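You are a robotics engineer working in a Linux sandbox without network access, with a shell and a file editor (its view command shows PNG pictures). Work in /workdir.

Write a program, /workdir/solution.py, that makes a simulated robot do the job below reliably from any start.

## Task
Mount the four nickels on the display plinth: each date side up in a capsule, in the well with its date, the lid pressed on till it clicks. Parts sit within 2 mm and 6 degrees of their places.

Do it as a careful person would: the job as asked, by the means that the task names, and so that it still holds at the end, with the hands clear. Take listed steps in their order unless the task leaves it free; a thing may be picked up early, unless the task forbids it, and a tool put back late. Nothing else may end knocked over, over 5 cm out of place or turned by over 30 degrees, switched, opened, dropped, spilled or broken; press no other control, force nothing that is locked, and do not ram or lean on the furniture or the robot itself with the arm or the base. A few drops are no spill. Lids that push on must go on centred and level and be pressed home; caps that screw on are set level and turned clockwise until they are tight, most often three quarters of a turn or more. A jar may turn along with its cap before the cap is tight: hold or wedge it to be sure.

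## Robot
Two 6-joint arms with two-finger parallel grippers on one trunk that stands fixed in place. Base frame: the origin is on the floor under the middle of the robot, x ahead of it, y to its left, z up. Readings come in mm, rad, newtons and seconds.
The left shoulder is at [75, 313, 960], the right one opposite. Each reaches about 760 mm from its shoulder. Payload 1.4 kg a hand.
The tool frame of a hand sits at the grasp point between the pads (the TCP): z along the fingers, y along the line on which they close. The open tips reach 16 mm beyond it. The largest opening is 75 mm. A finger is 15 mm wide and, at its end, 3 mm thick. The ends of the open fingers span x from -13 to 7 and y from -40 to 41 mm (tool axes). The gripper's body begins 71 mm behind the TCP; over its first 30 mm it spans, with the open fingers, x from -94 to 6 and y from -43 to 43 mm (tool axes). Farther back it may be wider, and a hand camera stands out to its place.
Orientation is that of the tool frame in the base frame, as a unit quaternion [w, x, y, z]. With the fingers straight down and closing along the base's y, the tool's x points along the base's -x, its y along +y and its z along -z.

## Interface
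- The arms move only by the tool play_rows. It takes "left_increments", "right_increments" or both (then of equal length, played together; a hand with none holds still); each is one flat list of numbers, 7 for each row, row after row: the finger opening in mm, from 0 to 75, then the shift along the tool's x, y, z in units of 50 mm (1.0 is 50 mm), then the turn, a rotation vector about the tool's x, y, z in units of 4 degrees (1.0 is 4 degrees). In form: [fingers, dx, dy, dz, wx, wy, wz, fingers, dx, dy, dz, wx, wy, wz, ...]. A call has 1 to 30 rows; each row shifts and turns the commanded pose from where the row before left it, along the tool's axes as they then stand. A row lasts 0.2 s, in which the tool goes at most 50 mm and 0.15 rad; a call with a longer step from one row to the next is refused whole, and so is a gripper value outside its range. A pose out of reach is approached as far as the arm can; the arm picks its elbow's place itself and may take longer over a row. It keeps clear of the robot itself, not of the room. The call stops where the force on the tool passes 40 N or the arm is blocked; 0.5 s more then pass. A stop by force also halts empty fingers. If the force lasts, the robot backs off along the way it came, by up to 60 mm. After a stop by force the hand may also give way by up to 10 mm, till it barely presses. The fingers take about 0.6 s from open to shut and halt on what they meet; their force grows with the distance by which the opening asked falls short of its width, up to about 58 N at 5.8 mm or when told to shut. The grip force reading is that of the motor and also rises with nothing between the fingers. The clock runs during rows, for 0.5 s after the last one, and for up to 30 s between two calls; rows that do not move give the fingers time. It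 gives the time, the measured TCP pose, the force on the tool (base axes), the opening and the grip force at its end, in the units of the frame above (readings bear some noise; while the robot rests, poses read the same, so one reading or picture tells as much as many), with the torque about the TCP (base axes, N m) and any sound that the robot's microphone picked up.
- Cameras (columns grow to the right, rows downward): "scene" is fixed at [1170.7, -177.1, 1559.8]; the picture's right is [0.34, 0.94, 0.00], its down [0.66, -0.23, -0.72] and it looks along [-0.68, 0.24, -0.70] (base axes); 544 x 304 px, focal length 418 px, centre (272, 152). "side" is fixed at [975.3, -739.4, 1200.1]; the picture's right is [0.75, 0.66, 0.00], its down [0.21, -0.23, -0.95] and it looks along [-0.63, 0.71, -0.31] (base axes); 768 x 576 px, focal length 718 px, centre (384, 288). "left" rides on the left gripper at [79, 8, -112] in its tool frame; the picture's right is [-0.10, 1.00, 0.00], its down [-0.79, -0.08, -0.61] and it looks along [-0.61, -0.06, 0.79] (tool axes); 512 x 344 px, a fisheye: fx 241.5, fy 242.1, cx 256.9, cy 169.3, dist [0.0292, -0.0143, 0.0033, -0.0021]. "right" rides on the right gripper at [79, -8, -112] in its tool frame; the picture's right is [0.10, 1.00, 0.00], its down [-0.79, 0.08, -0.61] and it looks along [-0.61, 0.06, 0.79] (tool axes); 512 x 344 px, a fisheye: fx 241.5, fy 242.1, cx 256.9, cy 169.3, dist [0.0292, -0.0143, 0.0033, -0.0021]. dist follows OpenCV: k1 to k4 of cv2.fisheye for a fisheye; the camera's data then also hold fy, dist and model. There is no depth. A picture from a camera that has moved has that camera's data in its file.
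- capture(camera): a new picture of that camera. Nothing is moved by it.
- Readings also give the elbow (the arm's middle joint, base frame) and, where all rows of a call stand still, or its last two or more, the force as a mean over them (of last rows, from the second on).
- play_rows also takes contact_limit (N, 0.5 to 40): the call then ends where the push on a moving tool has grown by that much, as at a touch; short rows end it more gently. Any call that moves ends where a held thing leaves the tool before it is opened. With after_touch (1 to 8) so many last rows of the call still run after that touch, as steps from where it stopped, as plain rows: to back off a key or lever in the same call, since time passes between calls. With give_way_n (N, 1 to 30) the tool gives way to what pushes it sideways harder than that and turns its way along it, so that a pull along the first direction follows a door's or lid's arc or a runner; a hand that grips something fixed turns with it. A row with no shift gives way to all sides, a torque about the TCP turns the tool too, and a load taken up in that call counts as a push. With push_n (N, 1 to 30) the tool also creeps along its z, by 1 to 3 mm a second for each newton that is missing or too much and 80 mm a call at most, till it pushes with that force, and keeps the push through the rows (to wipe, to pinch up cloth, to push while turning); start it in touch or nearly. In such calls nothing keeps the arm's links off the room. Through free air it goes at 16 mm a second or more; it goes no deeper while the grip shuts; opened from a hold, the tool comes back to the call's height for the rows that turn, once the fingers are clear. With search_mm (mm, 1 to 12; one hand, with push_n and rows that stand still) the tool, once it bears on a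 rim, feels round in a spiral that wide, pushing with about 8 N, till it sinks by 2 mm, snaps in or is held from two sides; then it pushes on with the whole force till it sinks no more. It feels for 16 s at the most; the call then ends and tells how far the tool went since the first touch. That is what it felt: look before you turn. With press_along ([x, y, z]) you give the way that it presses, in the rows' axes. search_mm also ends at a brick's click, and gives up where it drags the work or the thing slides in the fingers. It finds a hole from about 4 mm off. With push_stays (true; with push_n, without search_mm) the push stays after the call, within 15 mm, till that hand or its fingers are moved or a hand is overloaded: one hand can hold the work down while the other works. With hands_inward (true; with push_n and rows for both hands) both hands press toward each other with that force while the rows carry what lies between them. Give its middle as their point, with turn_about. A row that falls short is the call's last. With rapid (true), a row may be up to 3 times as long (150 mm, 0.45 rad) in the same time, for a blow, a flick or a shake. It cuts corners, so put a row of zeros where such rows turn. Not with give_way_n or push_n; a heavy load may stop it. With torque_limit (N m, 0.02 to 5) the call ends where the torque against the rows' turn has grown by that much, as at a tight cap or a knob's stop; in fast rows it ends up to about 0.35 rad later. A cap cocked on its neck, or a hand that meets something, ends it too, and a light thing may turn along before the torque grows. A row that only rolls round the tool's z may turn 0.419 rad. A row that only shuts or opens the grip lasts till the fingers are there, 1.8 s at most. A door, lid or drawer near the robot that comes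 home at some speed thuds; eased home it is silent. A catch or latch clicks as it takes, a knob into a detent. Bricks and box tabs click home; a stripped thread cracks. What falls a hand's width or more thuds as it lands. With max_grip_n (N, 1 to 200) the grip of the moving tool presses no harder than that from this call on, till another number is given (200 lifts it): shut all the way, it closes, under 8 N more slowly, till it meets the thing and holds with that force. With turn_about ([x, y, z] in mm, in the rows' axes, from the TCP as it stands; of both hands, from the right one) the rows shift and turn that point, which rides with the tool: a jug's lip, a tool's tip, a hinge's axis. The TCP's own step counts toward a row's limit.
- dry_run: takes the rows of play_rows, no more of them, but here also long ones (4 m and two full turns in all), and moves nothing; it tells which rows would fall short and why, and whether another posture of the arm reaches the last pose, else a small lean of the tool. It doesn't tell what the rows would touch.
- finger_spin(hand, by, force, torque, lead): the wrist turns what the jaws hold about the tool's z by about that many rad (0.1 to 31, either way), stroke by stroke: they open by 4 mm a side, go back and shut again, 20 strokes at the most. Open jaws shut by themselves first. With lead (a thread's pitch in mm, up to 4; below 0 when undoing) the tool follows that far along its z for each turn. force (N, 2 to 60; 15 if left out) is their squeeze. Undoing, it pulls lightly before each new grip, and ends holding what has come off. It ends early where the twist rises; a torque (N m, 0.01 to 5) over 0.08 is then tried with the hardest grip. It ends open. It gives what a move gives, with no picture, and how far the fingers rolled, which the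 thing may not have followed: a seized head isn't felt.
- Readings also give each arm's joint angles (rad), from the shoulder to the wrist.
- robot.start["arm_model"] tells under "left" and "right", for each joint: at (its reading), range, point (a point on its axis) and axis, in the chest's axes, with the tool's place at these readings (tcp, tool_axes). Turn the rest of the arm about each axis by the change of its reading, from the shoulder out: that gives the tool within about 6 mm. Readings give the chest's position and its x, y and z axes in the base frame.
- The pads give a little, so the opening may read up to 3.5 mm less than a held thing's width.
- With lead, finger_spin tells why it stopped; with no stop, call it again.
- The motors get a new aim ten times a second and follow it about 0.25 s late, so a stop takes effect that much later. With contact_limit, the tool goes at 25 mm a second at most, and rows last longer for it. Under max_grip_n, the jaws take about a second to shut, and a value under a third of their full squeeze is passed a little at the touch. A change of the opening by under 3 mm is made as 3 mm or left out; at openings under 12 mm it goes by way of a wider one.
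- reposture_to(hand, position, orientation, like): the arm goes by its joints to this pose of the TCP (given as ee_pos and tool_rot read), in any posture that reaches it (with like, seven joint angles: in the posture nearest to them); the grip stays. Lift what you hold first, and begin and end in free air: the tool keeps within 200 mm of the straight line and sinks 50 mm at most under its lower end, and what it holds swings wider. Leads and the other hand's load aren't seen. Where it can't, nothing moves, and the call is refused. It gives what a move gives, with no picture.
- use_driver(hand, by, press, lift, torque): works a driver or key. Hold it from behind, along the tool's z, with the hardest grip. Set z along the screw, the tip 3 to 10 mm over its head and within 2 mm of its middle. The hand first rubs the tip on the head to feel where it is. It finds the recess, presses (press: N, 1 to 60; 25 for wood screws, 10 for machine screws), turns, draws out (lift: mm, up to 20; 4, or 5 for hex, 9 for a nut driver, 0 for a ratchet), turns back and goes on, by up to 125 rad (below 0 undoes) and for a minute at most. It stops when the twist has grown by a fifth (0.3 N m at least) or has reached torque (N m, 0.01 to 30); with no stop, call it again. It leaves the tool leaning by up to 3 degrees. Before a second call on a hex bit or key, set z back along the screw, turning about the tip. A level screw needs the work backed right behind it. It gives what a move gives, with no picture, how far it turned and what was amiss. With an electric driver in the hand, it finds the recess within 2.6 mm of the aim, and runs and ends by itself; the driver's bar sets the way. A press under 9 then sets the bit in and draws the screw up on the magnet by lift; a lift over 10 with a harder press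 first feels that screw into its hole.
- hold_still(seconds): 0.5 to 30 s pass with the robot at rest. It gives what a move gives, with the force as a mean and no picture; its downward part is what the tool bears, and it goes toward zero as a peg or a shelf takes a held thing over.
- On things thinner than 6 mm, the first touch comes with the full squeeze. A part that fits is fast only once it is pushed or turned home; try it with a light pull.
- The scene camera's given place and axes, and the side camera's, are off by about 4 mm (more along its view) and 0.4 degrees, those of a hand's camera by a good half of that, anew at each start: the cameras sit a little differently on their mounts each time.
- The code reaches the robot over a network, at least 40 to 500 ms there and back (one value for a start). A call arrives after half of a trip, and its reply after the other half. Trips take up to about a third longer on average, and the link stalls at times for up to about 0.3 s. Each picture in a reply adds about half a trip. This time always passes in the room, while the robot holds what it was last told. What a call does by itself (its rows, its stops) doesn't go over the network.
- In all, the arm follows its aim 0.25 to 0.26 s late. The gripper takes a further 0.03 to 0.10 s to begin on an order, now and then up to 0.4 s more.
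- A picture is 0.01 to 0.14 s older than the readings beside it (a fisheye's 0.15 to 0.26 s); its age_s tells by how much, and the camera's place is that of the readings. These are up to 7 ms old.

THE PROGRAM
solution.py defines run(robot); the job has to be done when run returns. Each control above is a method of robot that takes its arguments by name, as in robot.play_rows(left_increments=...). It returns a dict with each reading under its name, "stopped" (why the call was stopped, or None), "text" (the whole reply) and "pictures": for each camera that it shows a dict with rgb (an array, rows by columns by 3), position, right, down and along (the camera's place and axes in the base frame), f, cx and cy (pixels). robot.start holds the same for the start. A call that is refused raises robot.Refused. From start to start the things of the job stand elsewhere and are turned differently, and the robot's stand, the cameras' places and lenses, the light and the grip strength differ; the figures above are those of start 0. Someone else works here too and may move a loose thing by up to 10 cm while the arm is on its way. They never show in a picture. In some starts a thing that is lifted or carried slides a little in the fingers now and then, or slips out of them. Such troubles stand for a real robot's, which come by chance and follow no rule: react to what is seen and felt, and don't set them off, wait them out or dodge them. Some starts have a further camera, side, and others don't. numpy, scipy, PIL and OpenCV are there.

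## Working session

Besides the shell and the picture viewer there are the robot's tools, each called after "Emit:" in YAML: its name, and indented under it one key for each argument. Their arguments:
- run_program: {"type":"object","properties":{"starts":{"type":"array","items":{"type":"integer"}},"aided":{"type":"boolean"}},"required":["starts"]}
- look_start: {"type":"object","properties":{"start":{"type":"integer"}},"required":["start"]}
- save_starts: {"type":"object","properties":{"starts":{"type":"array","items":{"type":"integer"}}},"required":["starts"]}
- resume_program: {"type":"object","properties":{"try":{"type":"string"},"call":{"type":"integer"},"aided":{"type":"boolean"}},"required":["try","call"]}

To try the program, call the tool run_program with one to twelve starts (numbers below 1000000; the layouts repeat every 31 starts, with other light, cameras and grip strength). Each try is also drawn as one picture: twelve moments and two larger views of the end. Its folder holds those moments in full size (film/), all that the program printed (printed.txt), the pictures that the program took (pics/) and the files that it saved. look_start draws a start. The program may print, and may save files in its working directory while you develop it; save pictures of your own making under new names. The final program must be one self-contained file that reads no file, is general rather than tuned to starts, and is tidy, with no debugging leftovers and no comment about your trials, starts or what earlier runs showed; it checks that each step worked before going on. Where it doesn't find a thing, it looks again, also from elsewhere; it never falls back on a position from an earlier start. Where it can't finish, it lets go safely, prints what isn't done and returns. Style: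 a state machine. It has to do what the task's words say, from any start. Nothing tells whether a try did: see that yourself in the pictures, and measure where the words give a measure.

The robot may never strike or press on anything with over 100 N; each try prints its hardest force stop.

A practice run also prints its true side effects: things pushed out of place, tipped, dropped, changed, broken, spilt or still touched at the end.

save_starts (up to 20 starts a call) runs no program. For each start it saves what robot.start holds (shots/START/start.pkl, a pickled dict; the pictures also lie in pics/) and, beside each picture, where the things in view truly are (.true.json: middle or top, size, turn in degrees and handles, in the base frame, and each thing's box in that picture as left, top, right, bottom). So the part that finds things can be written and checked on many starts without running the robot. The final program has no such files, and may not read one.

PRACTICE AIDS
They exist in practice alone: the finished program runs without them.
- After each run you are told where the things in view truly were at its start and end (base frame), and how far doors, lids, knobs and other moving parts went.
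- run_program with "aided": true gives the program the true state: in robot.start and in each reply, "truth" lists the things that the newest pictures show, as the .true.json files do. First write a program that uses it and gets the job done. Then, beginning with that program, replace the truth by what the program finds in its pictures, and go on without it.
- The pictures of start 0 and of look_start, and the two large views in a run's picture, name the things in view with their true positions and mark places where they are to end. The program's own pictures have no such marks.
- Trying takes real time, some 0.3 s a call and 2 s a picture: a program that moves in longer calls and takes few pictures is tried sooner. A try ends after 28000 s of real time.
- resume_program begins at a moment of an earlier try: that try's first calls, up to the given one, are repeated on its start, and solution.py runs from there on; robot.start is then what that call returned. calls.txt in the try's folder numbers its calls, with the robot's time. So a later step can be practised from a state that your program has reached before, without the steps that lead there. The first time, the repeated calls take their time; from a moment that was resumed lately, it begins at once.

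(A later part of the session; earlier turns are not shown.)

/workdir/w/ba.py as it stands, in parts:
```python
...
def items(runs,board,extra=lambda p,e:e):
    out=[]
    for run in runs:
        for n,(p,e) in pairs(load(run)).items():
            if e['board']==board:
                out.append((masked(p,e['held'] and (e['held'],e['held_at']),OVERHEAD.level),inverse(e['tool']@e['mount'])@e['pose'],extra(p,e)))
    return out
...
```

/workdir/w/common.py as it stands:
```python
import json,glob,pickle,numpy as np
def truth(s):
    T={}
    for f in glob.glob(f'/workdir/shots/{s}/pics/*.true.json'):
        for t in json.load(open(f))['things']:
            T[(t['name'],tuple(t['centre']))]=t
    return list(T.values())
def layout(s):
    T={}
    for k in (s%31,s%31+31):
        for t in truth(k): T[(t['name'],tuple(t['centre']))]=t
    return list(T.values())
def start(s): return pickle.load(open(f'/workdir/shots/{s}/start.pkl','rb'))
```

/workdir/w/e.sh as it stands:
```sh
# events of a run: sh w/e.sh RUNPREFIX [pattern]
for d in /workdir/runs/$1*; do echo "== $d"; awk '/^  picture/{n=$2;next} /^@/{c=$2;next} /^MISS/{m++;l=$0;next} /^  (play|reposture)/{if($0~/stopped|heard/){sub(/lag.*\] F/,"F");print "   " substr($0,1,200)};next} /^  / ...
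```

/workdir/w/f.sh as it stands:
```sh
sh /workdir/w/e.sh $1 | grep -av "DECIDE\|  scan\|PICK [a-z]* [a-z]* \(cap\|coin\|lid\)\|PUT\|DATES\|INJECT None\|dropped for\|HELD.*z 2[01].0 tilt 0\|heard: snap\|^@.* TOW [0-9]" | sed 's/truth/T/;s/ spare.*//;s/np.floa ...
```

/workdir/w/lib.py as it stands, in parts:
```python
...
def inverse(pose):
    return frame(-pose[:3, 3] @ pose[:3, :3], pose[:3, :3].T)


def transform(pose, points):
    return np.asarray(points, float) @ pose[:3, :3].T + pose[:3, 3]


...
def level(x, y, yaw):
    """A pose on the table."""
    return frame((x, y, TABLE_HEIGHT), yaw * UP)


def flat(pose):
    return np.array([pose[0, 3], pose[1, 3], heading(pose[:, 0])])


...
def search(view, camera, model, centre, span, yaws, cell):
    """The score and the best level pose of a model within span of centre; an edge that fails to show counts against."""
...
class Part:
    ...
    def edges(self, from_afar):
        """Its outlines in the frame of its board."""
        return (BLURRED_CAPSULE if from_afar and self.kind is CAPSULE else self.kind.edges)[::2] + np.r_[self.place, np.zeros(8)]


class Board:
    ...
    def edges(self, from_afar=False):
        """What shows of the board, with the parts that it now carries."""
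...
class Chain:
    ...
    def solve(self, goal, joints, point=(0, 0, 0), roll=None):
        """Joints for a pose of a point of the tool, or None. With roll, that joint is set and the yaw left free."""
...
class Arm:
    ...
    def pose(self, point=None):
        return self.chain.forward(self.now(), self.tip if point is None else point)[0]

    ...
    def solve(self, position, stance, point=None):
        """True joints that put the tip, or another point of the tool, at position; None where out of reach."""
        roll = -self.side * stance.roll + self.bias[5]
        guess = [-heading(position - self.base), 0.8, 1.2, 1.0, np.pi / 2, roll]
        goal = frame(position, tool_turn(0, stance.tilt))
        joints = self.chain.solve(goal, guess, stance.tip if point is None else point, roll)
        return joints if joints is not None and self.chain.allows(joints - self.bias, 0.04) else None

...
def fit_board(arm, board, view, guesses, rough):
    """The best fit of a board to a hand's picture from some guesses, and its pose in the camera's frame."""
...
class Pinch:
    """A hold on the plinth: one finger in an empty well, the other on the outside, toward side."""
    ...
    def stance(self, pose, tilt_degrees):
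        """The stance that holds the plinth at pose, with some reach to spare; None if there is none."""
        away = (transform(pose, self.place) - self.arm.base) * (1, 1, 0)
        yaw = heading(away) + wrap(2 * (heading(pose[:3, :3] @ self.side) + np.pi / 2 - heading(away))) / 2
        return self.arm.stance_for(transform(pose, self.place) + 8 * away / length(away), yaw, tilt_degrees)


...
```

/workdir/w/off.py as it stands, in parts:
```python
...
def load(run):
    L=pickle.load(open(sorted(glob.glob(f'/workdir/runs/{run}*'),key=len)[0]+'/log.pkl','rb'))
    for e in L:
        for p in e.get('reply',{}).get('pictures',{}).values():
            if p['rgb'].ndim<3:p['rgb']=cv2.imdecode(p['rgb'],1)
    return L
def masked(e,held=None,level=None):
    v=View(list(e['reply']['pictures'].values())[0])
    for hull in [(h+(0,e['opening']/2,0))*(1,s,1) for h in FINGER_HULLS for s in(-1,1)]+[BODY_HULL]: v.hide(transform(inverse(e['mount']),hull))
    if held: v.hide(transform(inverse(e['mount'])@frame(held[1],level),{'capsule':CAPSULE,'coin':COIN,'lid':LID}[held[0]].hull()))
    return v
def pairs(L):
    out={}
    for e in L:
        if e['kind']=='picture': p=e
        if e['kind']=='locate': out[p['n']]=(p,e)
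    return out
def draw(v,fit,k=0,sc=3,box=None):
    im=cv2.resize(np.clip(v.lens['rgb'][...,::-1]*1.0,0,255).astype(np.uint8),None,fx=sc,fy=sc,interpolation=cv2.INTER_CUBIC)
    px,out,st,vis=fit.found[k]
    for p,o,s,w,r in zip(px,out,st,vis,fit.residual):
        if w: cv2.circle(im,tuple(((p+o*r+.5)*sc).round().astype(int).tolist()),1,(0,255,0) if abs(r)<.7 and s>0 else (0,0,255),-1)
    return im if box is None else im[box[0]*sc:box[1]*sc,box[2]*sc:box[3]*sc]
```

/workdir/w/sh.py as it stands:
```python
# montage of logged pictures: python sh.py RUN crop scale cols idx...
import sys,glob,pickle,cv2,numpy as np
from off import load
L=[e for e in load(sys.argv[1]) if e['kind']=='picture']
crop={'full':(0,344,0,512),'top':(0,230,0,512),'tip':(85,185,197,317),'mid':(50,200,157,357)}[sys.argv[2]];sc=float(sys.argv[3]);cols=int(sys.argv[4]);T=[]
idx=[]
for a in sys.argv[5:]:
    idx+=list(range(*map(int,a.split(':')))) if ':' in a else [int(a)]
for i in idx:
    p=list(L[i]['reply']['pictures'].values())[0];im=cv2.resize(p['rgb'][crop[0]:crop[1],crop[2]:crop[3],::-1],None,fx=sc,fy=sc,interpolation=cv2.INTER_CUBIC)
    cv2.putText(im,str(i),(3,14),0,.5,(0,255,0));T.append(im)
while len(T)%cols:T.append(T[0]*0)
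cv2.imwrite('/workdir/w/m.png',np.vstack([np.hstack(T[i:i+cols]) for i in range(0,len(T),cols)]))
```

```bash
cd /workdir; sh w/e.sh 031_start235 | grep -av "DECIDE\|TOW\|play r" | sed 's/; the commanded.*//;s/\(\.[0-9]\)[0-9]*/\1/g' | cut -c1-150 | head -60;  grep -a -B14 -A6 -m1 "play l.*left the tool" runs/031_start235/out.txt | cut -c1-200
```

```text
== /workdir/runs/031_start235
@24/8 SLIDE 12.0 [-84. -20. 0.] offset [12.6 -0.4 0.0]
@24/12 PINCH right [-97.9 12. 15.9 ] 14.1 42.0 0.0 11.6 (6 [-1.9 1.2 -1.3])
@24/15 SLID -63.6 38.1
@53/16 SLIDE 12.0 [-76. -16. 3.] offset [12.6 -0.4 0.0]
@53/21 PINCH right [-97.9 12. 15.9 ] 14.1 42.0 0.0 11.6 (6 [-0.4 -1.0 0.8])
@53/24 SLID -56.2 32.0
@79/25 SLIDE 12.0 [-64. -20. 6.] offset [12.6 -0.3 0.0]
@79/29 PINCH right [-97.9 12. 15.9 ] 14.1 42.0 0.1 11.6 (5 [-0.2 -1.7 1.2])
@79/32 SLID -50.2 25.2
@104/33 SLIDE 12.0 [-60. -16. 6.] offset [12.6 -0.3 0.0]
@104/36 TROUBLE slide the plinth board is no longer seen (1 [-0.2 1.5 -0.5])
@123/42 DATES (1, 3, 0, 2) 0.2 [0.8 0.9 0.9 0.9] [0.8 1.2 1.2 1.1 1.1 1.1 1.2 1.0]
@129/42 PICK capsule left capsule [28. 30. 17.] spare 113.4
@129/46 HELD [0.5 0. -1.4] 29.8 truth coin capsule z 20.0 tilt 0 (4 [-0.3 0.0 -0.6])
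@143/46 PUT capsule left plinth [25. 12. 17.8] spare 23.8
@156/51 CHECK capsule True [-0.1 -0.5 -0. ] truth coin capsule z 18.0 tilt 0 [-0.2 -0.2] (9 [-0.2 -0.6 0.3])
@157/51 PICK coin left coin [-75. 12. 19.] spare 147.2
@157/55 HELD [0.6 0. 1.8] 19.9 truth shiny nickel z 20.0 tilt 0 (7 [-0.3 -0.1 -0.9])
@168/55 PUT coin left plinth [24.8 11.4 24.0] spare 7.8
@182/60  floor 1.0 0.0 (10 [0.0 0.1 -0.0])
@182/60 CHECK coin True [-0.2 -0.0 0. ] truth shiny nickel z 19.0 tilt 0 [1.5 1.3]
@183/60 PICK capsule left capsule [-28. 30. 17.] spare 94.8
@183/63 HELD [-0.3 0. -0.7] 30.2 truth coin capsule z 20.0 tilt 0 (4 [-0.5 0.1 -0.7])
@191/63 PUT capsule left plinth [75. 12. 18.5] spare 18.9
@206/69 CHECK capsule True [-0.0 -0.5 -0. ] truth coin capsule z 18.0 tilt 0 [0.5 -0.1] (11 [-0.1 -0.5 -0.2])
@207/69 PICK coin left coin [25. 12. 19.] spare 68.7
@207/72 HELD [0.6 0. -0.1] 20.1 truth modern nickel z 20.0 tilt 0 (7 [-1.2 0.8 0.7])
@218/72 PUT coin left plinth [74.9 11.4 22.0] spare 19.4
@234/77  floor 1.0 0.2 (12 [0.6 0.1 0.1])
@234/77 CHECK coin True [0.0 -0.1 0. ] truth modern nickel z 19.0 tilt 0 [1.2 1.2]
@235/77 PICK lid right lid [-28. 30. 19.] spare 149.0
@235/80 HELD [-0.7 0. 0.6] 34.2 truth capsule lid z 21.0 tilt 0 (5 [-0.9 -0.0 -0.0])
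@248/80 PUT lid right plinth [25.5 12.5 20.6] spare 1.7
@258/84 CHECK lid True [-0.1 -0.3 0. ] truth capsule lid z 22.0 tilt 0 [0.8 0.1] (6 [0.1 -0.2 0.2])
@259/85 PRESS 13 True [15. 101. 45. 64. 107. -0.] (3 [-0.6 0.5 0.2])
@269/86 CHECK lid True [-0.1 0.0 0. ] truth capsule lid z 21.0 tilt 0 [0.5 1. ]
@270/86 PICK capsule left capsule [28. -30. 17.] spare 53.7
@270/89 HELD [0.2 0. -1.5] 30.0 truth coin capsule z 20.0 tilt 0 (5 [0.2 -0.0 0.0])
@283/89 PUT capsule left plinth [-25. 12. 17.7] spare 2.3
@283/91 TROUBLE put the left arm does not reach [553. -43. 795.] (2 [0.2 5.9 -4.7])
@288/91 PUT capsule left plinth [-25. 12. 17.7] spare -10.4
@288/94 TROUBLE put the left arm does not reach [553. -45. 795.] (4 [3.5 4.3 -0.6])
@301/95 PUT capsule left plinth [-25. 12. 17.9] spare -11.4
@301/97 TROUBLE put the left arm does not reach [559. -49. 797.] (2 [2.2 6.2 -4.8 ])
@307/97 PUT capsule left plinth [-25. 12. 17.7] spare -13.3
@307/98 TROUBLE put the left arm does not reach [554. -44. 797.]
@314/99 PUT capsule left plinth [-25. 12. 17.9] spare -6.3
     play l 772.3 tip [311.1 351.4 936.3] F [1.0, 0.8, 0.6] op 0.0 29.8 stopped in row 8 (left hand): the held thing left the tool
@314/99 TROUBLE put stopped in row 8 (left hand): the held thing left the tool
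@315/99 TROUBLE recover row 2 steps farther than a row can; nothing moved
@316/99 TROUBLE recover row 2 steps farther than a row can; nothing moved
@317/99 TROUBLE recover row 2 steps farther than a row can; nothing moved
@318/99 TROUBLE recover row 2 steps farther than a row can; nothing moved
@319/99 TROUBLE recover row 2 steps farther than a row can; nothing moved
@320/99 TROUBLE recover row 2 steps farther than a row can; nothing moved
@321/99 TROUBLE recover row 2 steps farther than a row can; nothing moved
@322/99 TROUBLE recover row 2 steps farther than a row can; nothing moved
  held capsule 83 1.0 [0. 0.] [ 0.13 -0.06] -> [ 27.94 -30.05  17.  ]
TROUBLE put the left arm does not reach [554. -44. 797.]
@ 309 recover
  play l 753.4 tip [535.33 -28.58 813.31] lag [ -0.2 -14.4  10.7  -3.9  -1.5   4. ] F [3.3, -2.6, -0.1] op 30.0 16.1 
  play l 757.7 tip [425.37  52.01 812.72] lag [  9.6 -19.8  10.8   0.3   0.2   8.8] F [1.8, -2.0, -1.5] op 30.0 15.8 
  play l 761.6 tip [426.02  53.87 907.79] lag [ 4.5 -5.6  1.2 -3.3  0.9  4.9] F [0.2, -1.0, -0.2] op 30.0 16.3 
  play l 768.5 tip [255.65 321.72 959.5 ] lag [ -1.  -16.7  13.4   9.   -3.9  13.9] F [1.7, 0.2, 1.7] op 30.0 16.0 
  picture 99
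  follow plinth 366 0.85
  follow coin 206 0.73
  follow capsule 185 0.86
  follow lid 230 0.96
@ 314 put
PUT capsule left plinth [-25.    12.    17.94] spare -6.32
  play l 772.3 tip [311.13 351.43 936.38] lag [  179.5   366.7  -115.5  -389.8   298.6 -1422. ] F [1.0, 0.8, 0.6] op 0.0 29.8 stopped in row 8 (left hand): the held thing left the tool; the commanded 
TROUBLE put stopped in row 8 (left hand): the held thing left the tool; the commanded pose is now the measured one
@ 315 recover
TROUBLE recover row 2 steps farther than a row can; nothing moved
@ 316 recover
TROUBLE recover row 2 steps farther than a row can; nothing moved
@ 317 recover
```

```bash
cd /workdir; grep -ah "  floor" runs/031*/out.txt | awk '{printf "%.3f ",$3}'; echo; sh w/e.sh 031_start225 | grep -av "DECIDE\|TOW [0-9]" | sed 's/; the commanded.*//;s/\(\.[0-9]\)[0-9]*/\1/g' | cut -c1-150 | head -16;  grep -a -B16 -A8 -m1 "play l.*passed its" runs/031_start225/out.txt | cut -c1-170;  sh w/e.sh 031_start222 "FOUND\|table\|TROUBLE pick" | cut -c1-150 | head -5; for s in 217 220 223 230; do sh w/f.sh 031_start$s | grep -a "NUDGE\|TROUBLE\|False\|tilt [1-9]"; done
```

```text
0.213 0.135 0.157 0.120 0.264 0.367 0.152 0.246 0.192 0.292 0.229 0.309 0.335 0.259 0.305 0.164 0.210 0.121 0.096 0.277 
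== /workdir/runs/031_start225
@27/10 SLIDE 10.0 [-20. -44. 54.] offset [16.2 -15.3 0.0]
@27/15 PINCH right [-25. -21.9 15.9 ] 36.1 42.0 0.3 33.6 (4 [0.0 0.2 1.2])
     play r 97.9 tip [571.5  16.3 777.4] F [-0.4, 1.1, 0.2] op 0.0 40.3 stopped in row 4 (right hand): the held thing left the tool
@27/17 TOW stopped in row 4 (right hand): the held thing left the tool
@27/18 SLID -52.3 30.1
@56/19 SLIDE 11.9 [-24. -24. 42.] offset [16.2 -15.3 0.0]
@56/23 TROUBLE slide the hand does not settle (9 [1.5 1.8 8.0])
     play l 186.5 tip [577.1  46.8 851.1] F [7.6, -5.9, -1.7] op 74.7 0.0 stopped in row 3 (left hand): the force on the tool passed its limit at 40 N
@77/25 TROUBLE inspect stopped in row 3 (left hand): the force on the tool passed its limit at 40 N (the readings are from after the stop)
     play l 222.9 tip [584.3  45.1 860.9] F [6.1, -4.7, 0.7] op 74.7 0.1 stopped in row 2 (left hand): the force on the tool passed its limit at 40 N 
@91/27 TROUBLE inspect stopped in row 2 (left hand): the force on the tool passed its limit at 40 N (the readings are from after the stop)
@112/32 SLIDE 12.0 [-20. -28. 54.] offset [12.4 -10.8 0.0]
@112/36 PINCH right [-25. -21.9 15.9 ] 36.1 42.0 0.2 33.6 (5 [0.8 1.2 1.7])
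     play r 305.1 tip [584.5   2.6 777.2] F [3.3, 2.5, -0.6] op 9.9 0.2 stopped in row 3 (right hand): the held thing left the tool
@112/37 TOW stopped in row 3 (right hand): the held thing left the tool
  play r 157.6 tip [627.02  15.93 807.97] lag [  0.5   2.9 -38.9  22.3  -1.2  -0.3] F [6.0, 4.2, -0.1] op 65.7 0.1 
  play r 163.0 tip [444.44 -88.44 813.29] lag [  3.3 -14.6   6.   -5.1  -5.1  -3.2] F [3.3, 2.0, -0.3] op 65.7 0.1 
  play r 166.7 tip [444.14 -89.3  908.34] lag [ 0.1 -3.3 -0.4 -1.7 -3.  -0.3] F [-0.5, -2.7, -1.0] op 65.7 0.1 
  play r 170.2 tip [ 254.1  -320.65  960.33] lag [ -5.5 -10.2  11.    4.8  -5.4   0. ] F [1.8, -0.1, 1.2] op 65.7 0.1 
  picture 24
  follow plinth 451 0.99
  follow coin 284 0.86
  follow capsule 340 0.94
  follow lid 211 0.8
@ 77 inspect
  play l 176.1 tip [474.91 344.   888.52] lag [  1.5   4.9 -10.2   1.3   4.1  -2.1] F [-2.8, 1.0, 0.6] op 74.7 0.0 
  play l 181.6 tip [587.62  39.26 815.04] lag [ 1.  -5.2 -1.   5.5  1.   2. ] F [3.0, -2.0, -1.0] op 74.7 0.1 
  picture 25
  locate plinth 60 0.18 [0.32 0.27 0.04] [ 0.63 -0.35 -0.37] [-0.01 -0.02 -0.01 -0.01]
  surprise [-86.34  50.15   6.55] [-1.78  0.12  1.44] True
  play l 185.4 tip [588.25  37.88 884.08] lag [ -0.9  12.9 -49.8  39.1   1.    3.9] F [-13.9, 10.8, -2.5] op 74.7 0.0 
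  play l 186.5 tip [577.16  46.82 851.16] lag [-104.1 -164.7  108.6  -32.     2.1    5. ] F [7.6, -5.9, -1.7] op 74.7 0.0 stopped in row 3 (left hand): the force on the t
TROUBLE inspect stopped in row 3 (left hand): the force on the tool passed its limit at 40 N (the readings are from after the stop); the commanded pose is now the measure
@ 82 recover
  play l 187.4 tip [577.41  46.52 853.77] lag [-0.2  6.6 -3.5  1.6  0.1 -0.1] F [5.9, -4.4, 0.3] op 74.7 0.1  stops so far: 1, the hardest at 40 N
  play l 189.2 tip [572.95  49.33 846.46] lag [ -1.  -14.8   6.8 -23.9  -1.   -3. ] F [8.4, -6.3, -0.3] op 74.7 0.0  stops so far: 1, the hardest at 40 N
  play l 193.1 tip [456.66 107.06 851.98] lag [  1.2   7.2  12.1 -17.5  -3.2  -5.1] F [2.4, -3.2, -0.6] op 74.7 0.1  stops so far: 1, the hardest at 40 N
  play l 196.0 tip [455.81 107.98 916.94] lag [-0.7 21.9 -7.4 -0.4 -3.1 -0.1] F [-0.5, 0.0, 0.2] op 74.7 0.0  stops so far: 1, the hardest at 40 N
  reposture l 196.9 tip [455.98 108.57 913.72] lag [ 0.5 14.1 -8.   1.5 -3.3 -0.1] F [-0.9, 1.0, 0.9] op 74.7 0.1  stops so far: 1, the hardest at 40 N
  play l 198.7 tip [455.63 109.22 914.24] lag [ -0.4   7.  -10.6   9.6  -2.9  -0. ] F [-0.5, 1.2, 0.0] op 74.7 0.0  stops so far: 1, the hardest at 40 N
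== /workdir/runs/031_start222
@253/86 FOUND [595.56 86.61 8.1 ] truth modern nickel [624.0, 201.0, 779.0] tilt 0
@263/86 PICK coin left table [595.56 86.61 8.1 ] spare 6.05
@263/88 TROUBLE pick the hand does not settle (9 [1.52 -2.14 7.4 ])
@280/89 PICK coin left table [595.56 86.61 8.1 ] spare 5.07
```

```bash
cd /workdir; awk '/^@ 56 /{f=1} f' runs/031_start225/out.txt | sed -n '1,40p' | cut -c1-150 | grep -av "follow"; cd w; python sh.py 031_start225 full 1 3 20 22 25
```

```text
@ 56 slide
  picture 19
SLIDE 11.97 [-24. -24.  42.] offset [ 16.23 -15.32   0.01]
  play r 119.0 tip [ 476.63 -345.14  893.65] lag [  6.3  10.6   3.3 -11.5  14.    6.8] F [-0.5, -1.4, 0.9] op 14.1 0.0 
  play r 125.3 tip [616.38   8.33 896.91] lag [ 4.9  3.9 13.3 -3.9  2.1 -0.3] F [-5.0, -3.5, -1.6] op 55.8 0.0 
  picture 20
  locate plinth 200 0.99 [ 0.03  0.01 -0.03] [-0.01 -0.01  0.  ] [ 0.21 -0.   -0.13  0.05]
  surprise [ 0.57 -4.81 -0.33] [ 0.09 -0.3  -0.42] False
  play r 128.7 tip [635.21  18.29 824.98] lag [  5.5  24.8 -30.8  22.6  -0.   -1.2] F [-4.3, -4.0, -0.1] op 55.8 0.1 
  picture 21
  locate plinth 290 0.98 [ 0.    0.01 -0.01] [-0.01 -0.01  0.  ] [ 0.24  0.06 -0.16  0.07]
  surprise [-0.09 -0.12  0.56] [-0.19  0.03  0.04] False
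  play r 132.7 tip [629.21  18.14 784.83] lag [  0.8  -0.8 -20.   11.7  -0.3  -0.3] F [-6.6, -3.3, -0.8] op 55.8 0.1 
MISS [-2.56 -1.21 -7.07]
  play r 136.2 tip [632.03  20.99 795.35] lag [  0.    3.2 -10.2   5.9  -0.5  -3.2] F [4.9, 3.1, -0.7] op 55.8 0.0 
MISS [0.96 0.71 3.45]
  picture 22
  locate plinth 332 0.97 [-0.31 -3.27  0.08] [-0.06 -0.   -0.22] [ 0.22  0.05 -0.2   0.09]
MISS [1.26 3.98 3.37]
  play r 139.9 tip [630.6   18.88 790.49] lag [-0.5 -3.8 -8.2  6.5  1.3 -5.3] F [7.8, 4.5, -0.3] op 55.8 0.0 
MISS [-0.22 -0.13 -1.41]
  picture 23
  locate plinth 336 0.96 [ 0.43 -1.16  1.02] [-0.   -0.13 -0.12] [ 0.21  0.07 -0.2   0.12]
MISS [-0.66  1.03 -2.44]
  play r 144.0 tip [628.8   17.4  778.09] lag [ -0.8   1.7 -28.3  15.3   2.1  -1.3] F [-2.0, -0.5, -0.5] op 55.8 0.1 
MISS [-2.17 -0.78 -3.81]
  play r 147.3 tip [633.99  19.66 788.62] lag [ 0.5 -1.9  7.3 -2.6  0.9 -3.3] F [3.9, 2.5, -0.6] op 55.8 0.1 
MISS [ 3.45 -0.11  6.72]
  play r 150.7 tip [628.09  18.21 775.91] lag [-2.6 -9.  -9.3  0.3 -1.2 -1.2] F [6.4, 3.8, -0.9] op 55.8 0.0 
MISS [-2.63  0.2  -5.99]
  play r 154.0 tip [631.63  20.99 789.98] lag [-4.7  9.7 -7.8  1.  -5.  -1.3] F [5.0, 3.6, 0.8] op 55.8 0.1 
MISS [1.57 1.84 8.08]
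TROUBLE slide the hand does not settle
@ 71 recover
  play r 155.1 tip [629.55  18.13 781.67] lag [ -2.8   8.  -30.8  12.7  -5.3  -1.2] F [3.7, 2.6, -0.6] op 65.7 0.1 
  play r 157.6 tip [627.02  15.93 807.97] lag [  0.5   2.9 -38.9  22.3  -1.2  -0.3] F [6.0, 4.2, -0.1] op 65.7 0.1 
```

View /workdir/w/m.png

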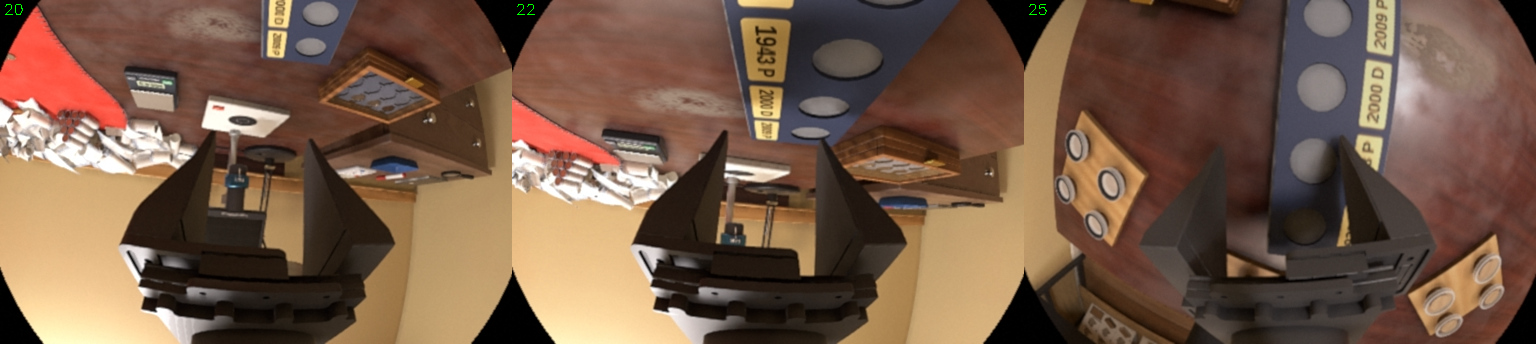

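```bash
cd /workdir/w; cat > t19.py <<'EOF'
from off import *
L=load('031_start225');P=pairs(L);p,e=P[25]
job=pickle.load(open('/workdir/runs/031_start225/job77.pkl','rb'));B=job.plinth;cam=e['tool']@e['mount'];v=masked(p)
print(flat(B.pose),flat(job.seen[B]),flat(e['pose']),job.arms[0].sure,np.degrees(e['bias']))
for n in sorted(P):
    if n<34:print(n,P[n][1]['hand'][0],P[n][1]['board'],flat(P[n][1]['pose'])*(1,1,57.3),np.degrees(P[n][1]['bias']))
for span in(110,30):
    sc,T=search(v,cam,B.edges(True),B.pose[:3,3],span,flat(B.pose)[2]+np.radians(np.arange(-15,16,3)),3.);print(span,sc,flat(T))
    f,s=fit_board(job.arms[0],B,v,[inverse(cam)@T],True);print(f.count,f.share,f.state[:6])
f,s=fit_board(job.arms[0],B,v,[inverse(cam)@B.pose],True);print(f.count,f.share,f.state[:6])
cv2.imwrite('m.png',draw(v,f,sc=2))
EOF
python t19.py
```

```text
[600.39  32.57   0.29] [615.13  17.02   0.3 ] [600.39  32.57   0.29] True [ 0.12 -1.85 -0.77  1.81  3.95 -4.91]
8 l plinth [614.5  31.5   8. ] [0. 0. 0. 0. 0. 0.]
9 l plinth [612.25  31.82   8.15] [ 0.11  0.74  0.6   2.12  3.6  -4.77]
12 r plinth [598.06  45.06   8.38] [0. 0. 0. 0. 0. 0.]
13 r plinth [599.22  45.07   8.41] [1.43 0.03 0.64 1.17 0.61 3.76]
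14 r plinth [598.44  44.28   8.43] [1.83 0.26 0.18 1.57 0.61 3.68]
15 r plinth [597.92  44.22   8.43] [1.72 0.31 0.18 1.63 0.62 3.75]
20 r plinth [598.9   32.35  16.78] [1.72 0.27 0.16 1.71 0.59 3.76]
21 r plinth [601.37  34.07  16.77] [1.37 0.14 0.67 1.04 0.7  3.78]
22 r plinth [601.04  33.84  16.77] [1.4  0.09 0.6  1.25 0.81 3.66]
23 r plinth [600.5   32.86  16.78] [1.61 0.1  0.59 1.24 0.75 3.69]
25 l plinth [600.39  32.57  16.78] [ 0.12 -1.85 -0.77  1.81  3.95 -4.91]
27 l plinth [600.39  32.57  16.78] [ 0.12 -1.85 -0.77  1.81  3.95 -4.91]
29 l plinth [600.39  32.57  16.78] [ 0.12 -1.85 -0.77  1.81  3.95 -4.91]
30 l plinth [702.02  51.17  16.22] [ 0.17  0.63  0.55  2.18  4.14 -4.95]
31 l plinth [603.06  28.62  16.19] [ 0.11  0.16  0.47  3.56  3.52 -5.66]
33 r plinth [602.72  27.89  16.2 ] [1.69 0.17 0.62 1.27 0.69 3.68]
110 0.13367149233818054 [636.39 -30.43   0.29]
56 0.1691842900302115 [ 1.41 -2.6  -6.27  0.02 -0.   -0.01]
30 0.09595152735710144 [619.89  13.07   0.29]
97 0.26795580110497236 [-0.69  0.73 18.32  0.01  0.07  0.03]
20 0.044642857142857144 [ 2.57 -1.26 -4.05  0.   -0.01 -0.01]
```

```bash
cd /workdir; grep -a -A12 "picture 8$" runs/031_start225/out.txt | cut -c1-150;  grep -a -A22 "picture 29$" runs/031_start225/out.txt | cut -c1-150; cd w; python sh.py 031_start225 full 1 3 8 9 31
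```

```text
  picture 8
  locate plinth 412 1.0 [-0.04  2.76 -1.11] [-1.77 -0.01  0.01] [ 0.29  0.03 -0.12 -0.01]
  surprise [-1.03 10.93 -5.55] [ 6.65  1.96 -3.99] False
  play l 51.9 tip [580.97  47.74 816.43] lag [ -1.2 -10.2  11.   -4.9  -8.7  -3.1] F [4.0, -3.9, 0.8] op 74.7 0.1 
  picture 9
  locate plinth 440 1.0 [ 1.17 -1.89 -1.2 ] [ 1.43  0.91 -0.07] [ 0.27 -0.04 -0.09  0.01]
  surprise [ 25.09 -20.11  33.96] [-2.19 -3.64 -0.27] True
DECIDE [598, 588] [71, 30, -12, -55]
@ 27 slide
  play l 57.3 tip [454.77 108.42 846.24] lag [ -0.8 -14.9   7.5  -9.9  -4.7  -4.9] F [2.2, -1.9, -0.3] op 74.7 0.0 
  play l 60.4 tip [453.61 110.92 909.22] lag [ 1.7  0.9 -3.6 -5.2 -3.  -1.9] F [-1.3, 2.6, -0.3] op 74.7 0.0 
  play l 66.9 tip [253.24 320.   959.66] lag [ -8.1 -10.4   7.8   4.6  -8.4   2.1] F [2.9, -0.4, 0.9] op 74.7 0.2 
  picture 10
  picture 29
  locate plinth 205 0.92 [-5.52 -3.43 24.15] [-3.16 -3.3   8.  ] [ 0.21  0.   -0.18 -0.04]
  surprise [-112.91  -11.59  -31.27] [2.59 3.3  0.52] True
  play l 257.7 tip [608.63  83.63 823.59] lag [-5.8 13.1 -7.5  7.2 -1.5 -0.1] F [0.2, 1.4, 0.2] op 74.7 0.0  stops so far: 2, the hardest at 40 N
  picture 30
  locate plinth 296 0.99 [-0.09  0.03 -0.06] [-0.04 -0.06  0.01] [ 0.21 -0.03 -0.16 -0.04]
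  surprise [95.4  23.1   2.29] [ 0.19  1.19 -0.7 ] True
  play l 260.2 tip [584.02  40.21 813.66] lag [  4.4   4.7 -20.5   5.6   8.6  -3.2] F [-2.6, 2.5, -1.5] op 74.7 0.1  stops so far: 2, the hardest at 4
  picture 31
  locate plinth 413 0.97 [-0.01  0.01  0.01] [-0.02 -0.01  0.  ] [ 0.24  0.   -0.11 -0.03]
  surprise [ 0.41  3.82 -1.59] [0.23 0.26 0.28] False
DECIDE [599, 588] [54, 19, -19, -57]
@ 112 slide
  play l 264.9 tip [455.13 108.54 812.7 ] lag [  4.9 -17.3   9.9  -9.5   3.   -3.1] F [2.1, -1.5, -0.8] op 74.7 0.0  stops so far: 2, the hardest at 4
  play l 268.6 tip [454.85 109.39 908.23] lag [ 2.9 -4.5  2.9 -5.8  4.6  2. ] F [0.5, -0.8, -0.6] op 74.7 0.1  stops so far: 2, the hardest at 40 N
  play l 274.9 tip [253.96 319.91 959.53] lag [ -9.7 -10.7   7.9   7.2  -9.1   3.1] F [1.5, 0.4, 0.4] op 74.7 0.0  stops so far: 2, the hardest at 40 
  picture 32
  follow plinth 452 0.99
  follow coin 285 0.86
  follow capsule 340 0.94
  follow lid 214 0.81
SLIDE 12.0 [-20. -28.  54.] offset [ 12.43 -10.87   0.02]
  play r 279.6 tip [ 481.28 -344.7   896.7 ] lag [ 1.8  4.3 17.5 -9.5  3.6  8.7] F [-0.2, -0.6, 2.0] op 65.7 0.1  stops so far: 2, the hardest at 40 N
```

View /workdir/w/m.png

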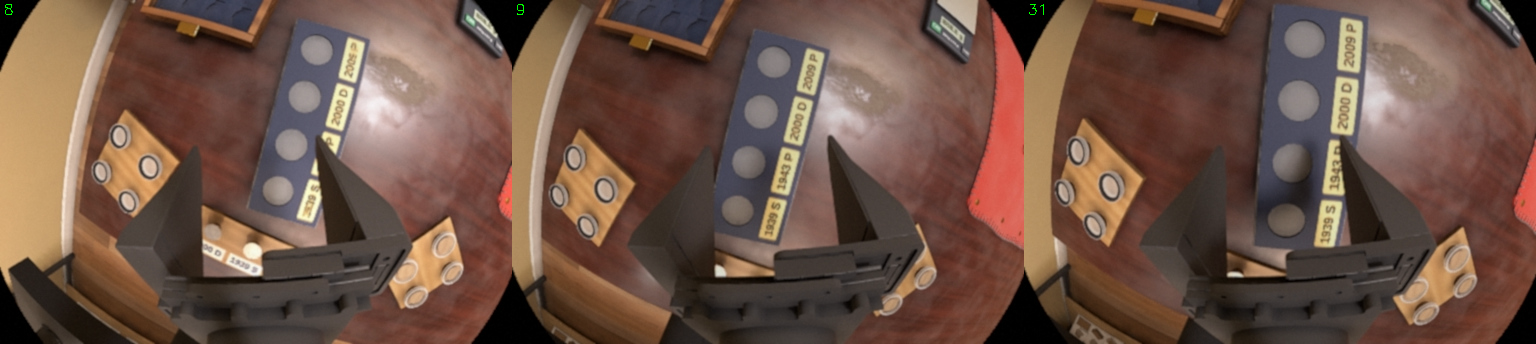

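```bash
cd /workdir; sed -n 20,30p runs/031_start225/calls.txt; grep -a -B5 "picture 8$" runs/031_start225/out.txt | cut -c1-150; cd w; cat > t20.py <<'EOF'
from off import *
L=load('031_start225')
for e in L:
    if e['kind']=='picture' and e['n'] in(8,9,31):
        p=list(e['reply']['pictures'].values())[0];print({k:v for k,v in p.items() if k in('position','age_s','along')},e['t'],e['q'],e['aim'])
for r in sorted(glob.glob('/workdir/runs/031*'))+sorted(glob.glob('/workdir/runs/028*')):
    S=[(l.split('[')[1].split(']')[0].split(),l) for l in open(r+'/out.txt') if l.startswith('  surprise')]
    a=np.array([[float(x) for x in s] for s,_ in S]);L=pickle.load(open(r+'/log.pkl','rb'));ages=[list(e['reply']['pictures'].values())[0].get('age_s',0) for e in L if e['kind']=='picture']
    print(r[-8:],len(a),'z big',a[np.abs(a[:,2])>9].round().tolist(),'age',min(ages),max(ages))
EOF
python t20.py
```

```text
20 45.3 s play_rows
21 45.5 s capture
22 46.9 s play_rows
23 47.1 s capture
24 48.5 s play_rows
25 48.7 s capture
26 51.9 s play_rows
27 52.0 s capture
28 57.3 s play_rows
29 60.4 s play_rows
30 66.9 s play_rows
  restless
  play l 46.9 tip [583.63  46.36 873.88] lag [   2.2   19.1 -102.6   91.2    5.1   -3.2] F [-23.5, 18.3, -7.9] op 74.7 0.0 
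  picture 7
  restless
  play l 48.5 tip [582.15  47.66 870.76] lag [   2.5   19.4 -113.3   91.4    5.    -3.1] F [-27.0, 21.5, -9.0] op 74.7 0.0 
  picture 8
{'position': array([ 605.9,   52.6, 1022.9]), 'along': array([-0.2 , -0.06, -0.98]), 'age_s': 0.203} 48.5 [ 0.63  1.18  0.5   1.27  1.98 -2.  ] [ 0.63  1.2   0.39  1.37  1.99 -2.  ]
{'position': array([604.1,  56.3, 975.5]), 'along': array([-0.17, -0.16, -0.97]), 'age_s': 0.204} 51.9 [ 0.63  1.09  0.87  0.91  1.92 -2.  ] [ 0.62  1.08  0.88  0.9   1.91 -2.  ]
{'position': array([609.6,  50.2, 967.9]), 'along': array([-0.17, -0.18, -0.97]), 'age_s': 0.212} 260.2 [ 0.63  1.14  0.8   0.92  1.9  -2.  ] [ 0.63  1.14  0.78  0.92  1.91 -2.  ]
start217 41 z big [[-3.0, -4.0, -14.0]] age 0.061 0.256
start220 34 z big [] age 0.057 0.223
start222 65 z big [[-15.0, 11.0, -19.0]] age 0.084 0.247
start223 40 z big [] age 0.036 0.249
start225 27 z big [[25.0, -20.0, 34.0], [-113.0, -12.0, -31.0]] age 0.021 0.224
start230 52 z big [] age 0.015 0.258
start235 33 z big [] age 0.068 0.253
start247 26 z big [] age 0.098 0.246
start124 22 z big [[-8.0, -5.0, -14.0]] age 0.083 0.207
start138 43 z big [[3.0, -4.0, -9.0]] age 0.046 0.226
start146 33 z big [] age 0.152 0.216
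start152 47 z big [] age 0.013 0.194
```

```bash
cd /workdir/w; cat > p6.py <<'EOF'
from p5 import *
S=pickle.load(open('setups.pkl','rb'));PL=pickle.load(open('plans.pkl','rb'))
def elbow(arm,p,pose,tilt):
    st=p.stance(pose,tilt)
    if st is None:return None
    j=arm.solve(transform(pose,p.place),st);return None if j is None else j[2]
for s in range(31):
    if len(PL[s])<2:continue
    arms,Bs,v,poses,off=S[s];P=Bs[0];out={}
    for a in arms:
        for k,side in [(0,(0,-1,0)),(1,(0,-1,0)),(2,(0,-1,0)),(3,(0,-1,0)),(1,(-1,0,0)),(2,(1,0,0))]:
            p=Pinch(a,ROW[k],np.array(side,float),P)
            for tl in(42,46):
                es=list(itertools.takewhile(lambda e:e is not None,(elbow(a,p,level(*g),tl) for g in np.linspace(PL[s][0],PL[s][1],7))))
                if es: out.setdefault(round(p.width),[]).append((min(len(es),7),round(min(min(es),.9),2),-tl,a.hand[0]+str(k)))
    print(s,(PL[s][1]-PL[s][0]).round(1),{w:max(o) for w,o in sorted(out.items())})
EOF
python p6.py | sed 's/np.float64//g'
```

```text
0 [-76.   24.    0.4] {36: (7, 0.9, -42, 'r0'), 64: (7, 0.9, -42, 'l1')}
2 [-108.  -12.   -1.] {36: (7, 0.9, -46, 'l0'), 64: (7, (0.71), -46, 'r1')}
3 [-44.  -16.   -0.4] {36: (7, 0.9, -42, 'l3'), 64: (7, 0.9, -42, 'r2')}
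4 [-56. -20.   0.] {36: (7, 0.9, -42, 'r3'), 64: (7, 0.9, -42, 'r2')}
5 [-28.    0.    0.7] {36: (7, (0.73), -46, 'r0'), 64: (7, 0.9, -42, 'l1')}
6 [-48.   -4.   -0.1] {36: (7, 0.9, -42, 'l3'), 64: (7, 0.9, -42, 'r2')}
7 [-28.  52.   0.] {36: (7, 0.9, -42, 'l3'), 64: (7, 0.9, -42, 'r2')}
8 [-40.  -60.    1.5] {36: (6, 0.9, -46, 'r0'), 64: (6, 0.9, -46, 'l1')}
9 [-44.  12.   0.] {36: (7, 0.9, -42, 'r3'), 64: (7, 0.9, -42, 'r2')}
11 [-80.   16.   -0.1] {64: (7, 0.9, -42, 'l1')}
12 [-88.  -36.   -0.8] {36: (7, 0.9, -42, 'l3'), 64: (7, (0.87), -46, 'r2')}
13 [-36.   24.    0.8] {36: (7, 0.9, -42, 'r0'), 64: (7, 0.9, -42, 'l1')}
14 [-48.   12.   -1.3] {36: (7, 0.9, -42, 'l3'), 64: (7, 0.9, -46, 'r2')}
15 [-60.    8.   -1.3] {36: (6, (0.67), -46, 'l2'), 64: (7, (0.81), -46, 'l1')}
18 [-92.  -24.    0.2] {64: (7, 0.9, -46, 'r1')}
19 [-12.   -8.   -0.2] {36: (7, 0.9, -42, 'r3'), 64: (7, 0.9, -42, 'r1')}
20 [-36.  -20.   -1.2] {36: (7, 0.9, -42, 'l3'), 64: (7, (0.81), -46, 'r2')}
21 [-96.   4.   0.] {36: (7, 0.9, -42, 'r3'), 64: (7, 0.9, -42, 'l2')}
23 [-52.   20.    0.5] {36: (7, 0.9, -42, 'r3'), 64: (7, 0.9, -42, 'l2')}
26 [-16.   -4.   -0.3] {36: (7, 0.9, -42, 'r3'), 64: (7, 0.9, -42, 'r2')}
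28 [ -96.  -144.    -0.1] {64: (7, (0.83), -46, 'r2')}
30 [-80.   -4.   -1.4] {36: (4, 0.9, -46, 'r3')}
```

```bash
cd /workdir/w; cat > mv.py <<'EOF'
# when did things truly move: python mv.py RUN regex
import sys,re,glob,pickle
L=pickle.load(open(sorted(glob.glob(f'/workdir/runs/{sys.argv[1]}*'),key=len)[0]+'/log.pkl','rb'));last={}
for e in L:
    if e['kind']=='picture' and e['reply'].get('truth'):
        t=e['reply']['truth'];t=t['things'] if isinstance(t,dict) else t
        for x in t:
            if re.search(sys.argv[2],x['name']):
                v=(*x['centre'],x['yaw'],x.get('tilt') or 0);o=last.get(x['name'])
                if o is None or max(abs(a-b) for a,b in zip(v,o))>1.5: print(e['n'],e['t'],x['name'],*[round(k) for k in v]);last[x['name']]=v
EOF
python mv.py 031_start235 "old nick|find board"; python mv.py 031_start222 "shiny"; python mv.py 031_start225 "plinth"|head -5
```

```text
0 18.2 old nickel 450 23 780 -105 0
0 18.2 find board 444 -4 769 -75 0
36 260.4 old nickel 448 24 780 -106 0
37 35.0 find board 441 -1 769 -77 0
95 728.0 old nickel 436 25 777 -89 55
95 728.0 find board 439 -2 769 -76 0
0 10.8 shiny nickel 405 225 780 -43 0
82 547.8 shiny nickel 458 216 761 159 180
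0 12.2 display plinth 614 29 769 9 0
17 66.9 display plinth 614 18 769 17 0
18 66.9 display plinth 615 16 769 18 0
38 274.9 display plinth 615 14 769 19 0
53 274.9 display plinth 615 12 769 20 0
```

```bash
cd /workdir; ls; wc -l src/*.py; cat w/build.sh w/mk.sh w/drv.py; cat src/a_geom.py
```

```text
pics
runs
shots
solution.py
src
start0
w
   58 src/a_geom.py
  162 src/b_vision.py
  100 src/c_things.py
   52 src/d_chain.py
  277 src/e_arm.py
  144 src/f_world.py
   92 src/g_plan.py
  605 src/h_job.py
  123 src/y_dev.py
 1613 total
cd /workdir/src; cat [a-y]_*.py > /workdir/w/lib.py
# dev build: sh w/mk.sh [checkpoint path]
cd /workdir; sh w/build.sh; (echo "import sys; sys.path.insert(0,'/workdir/w')"; echo "from lib import *"; echo "RESUME='$1'"; cat w/drv.py) > solution.py
import traceback
def run(robot):
    robot=Counted(robot)
    try:
        job=restore(robot,RESUME) if RESUME else Job(robot)
        n=0;globals()["job"]=job
        exec(open('/workdir/w/hook.py').read(),globals())
        state=getattr(job,globals().get('STATE') or job.resume) if RESUME else job.survey
        while state:
            if state.__name__ not in('survey','decide','finish','calibrate'):checkpoint(job,state)
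            if stop(job,state):break
            try: state=state()
            except (Trouble,robot.Refused) as t:
                say("TROUBLE",state.__name__,t);print(state.__name__,str(t)[:60]);n+=1
                job.setbacks+=1
                state=job.recover if job.setbacks<2*PATIENCE and n<MAXT else None
        job.report()
    except Exception: say("CRASH",traceback.format_exc()[-600:].replace('\n','|'));print(traceback.format_exc()[-100:])
    finally: dump()
"""Mount four nickels on the display plinth: capsule, coin and lid for each dated well."""
import itertools

import cv2
import numpy as np
from scipy import fft, ndimage
from scipy.spatial.transform import Rotation

# ------------------------------------------------------------------ geometry (mm, rad)

UP = np.array([0.0, 0.0, 1.0])
TABLE_HEIGHT = 760.0


def frame(position=(0, 0, 0), turn=(0, 0, 0)):
    """A 4x4 pose from a position and a rotation vector or matrix."""
    pose = np.eye(4)
    pose[:3, :3] = turn if np.ndim(turn) == 2 else Rotation.from_rotvec(turn).as_matrix()
    pose[:3, 3] = position
    return pose


def inverse(pose):
    return frame(-pose[:3, 3] @ pose[:3, :3], pose[:3, :3].T)


def transform(pose, points):
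    return np.asarray(points, float) @ pose[:3, :3].T + pose[:3, 3]


def turn_of(pose):
    return Rotation.from_matrix(pose[:3, :3]).as_rotvec()


def difference(goal, pose):
    """Shift and turn, in the outer frame, that take pose to goal."""
    return np.r_[goal[:3, 3] - pose[:3, 3], turn_of(goal @ inverse(pose))]


def heading(vector):
    return np.arctan2(vector[1], vector[0])


def wrap(angle):
    return (angle + np.pi) % (2 * np.pi) - np.pi


def length(vector):
    return float(np.linalg.norm(vector))


def level(x, y, yaw):
    """A pose on the table."""
    return frame((x, y, TABLE_HEIGHT), yaw * UP)


def flat(pose):
    return np.array([pose[0, 3], pose[1, 3], heading(pose[:, 0])])
```

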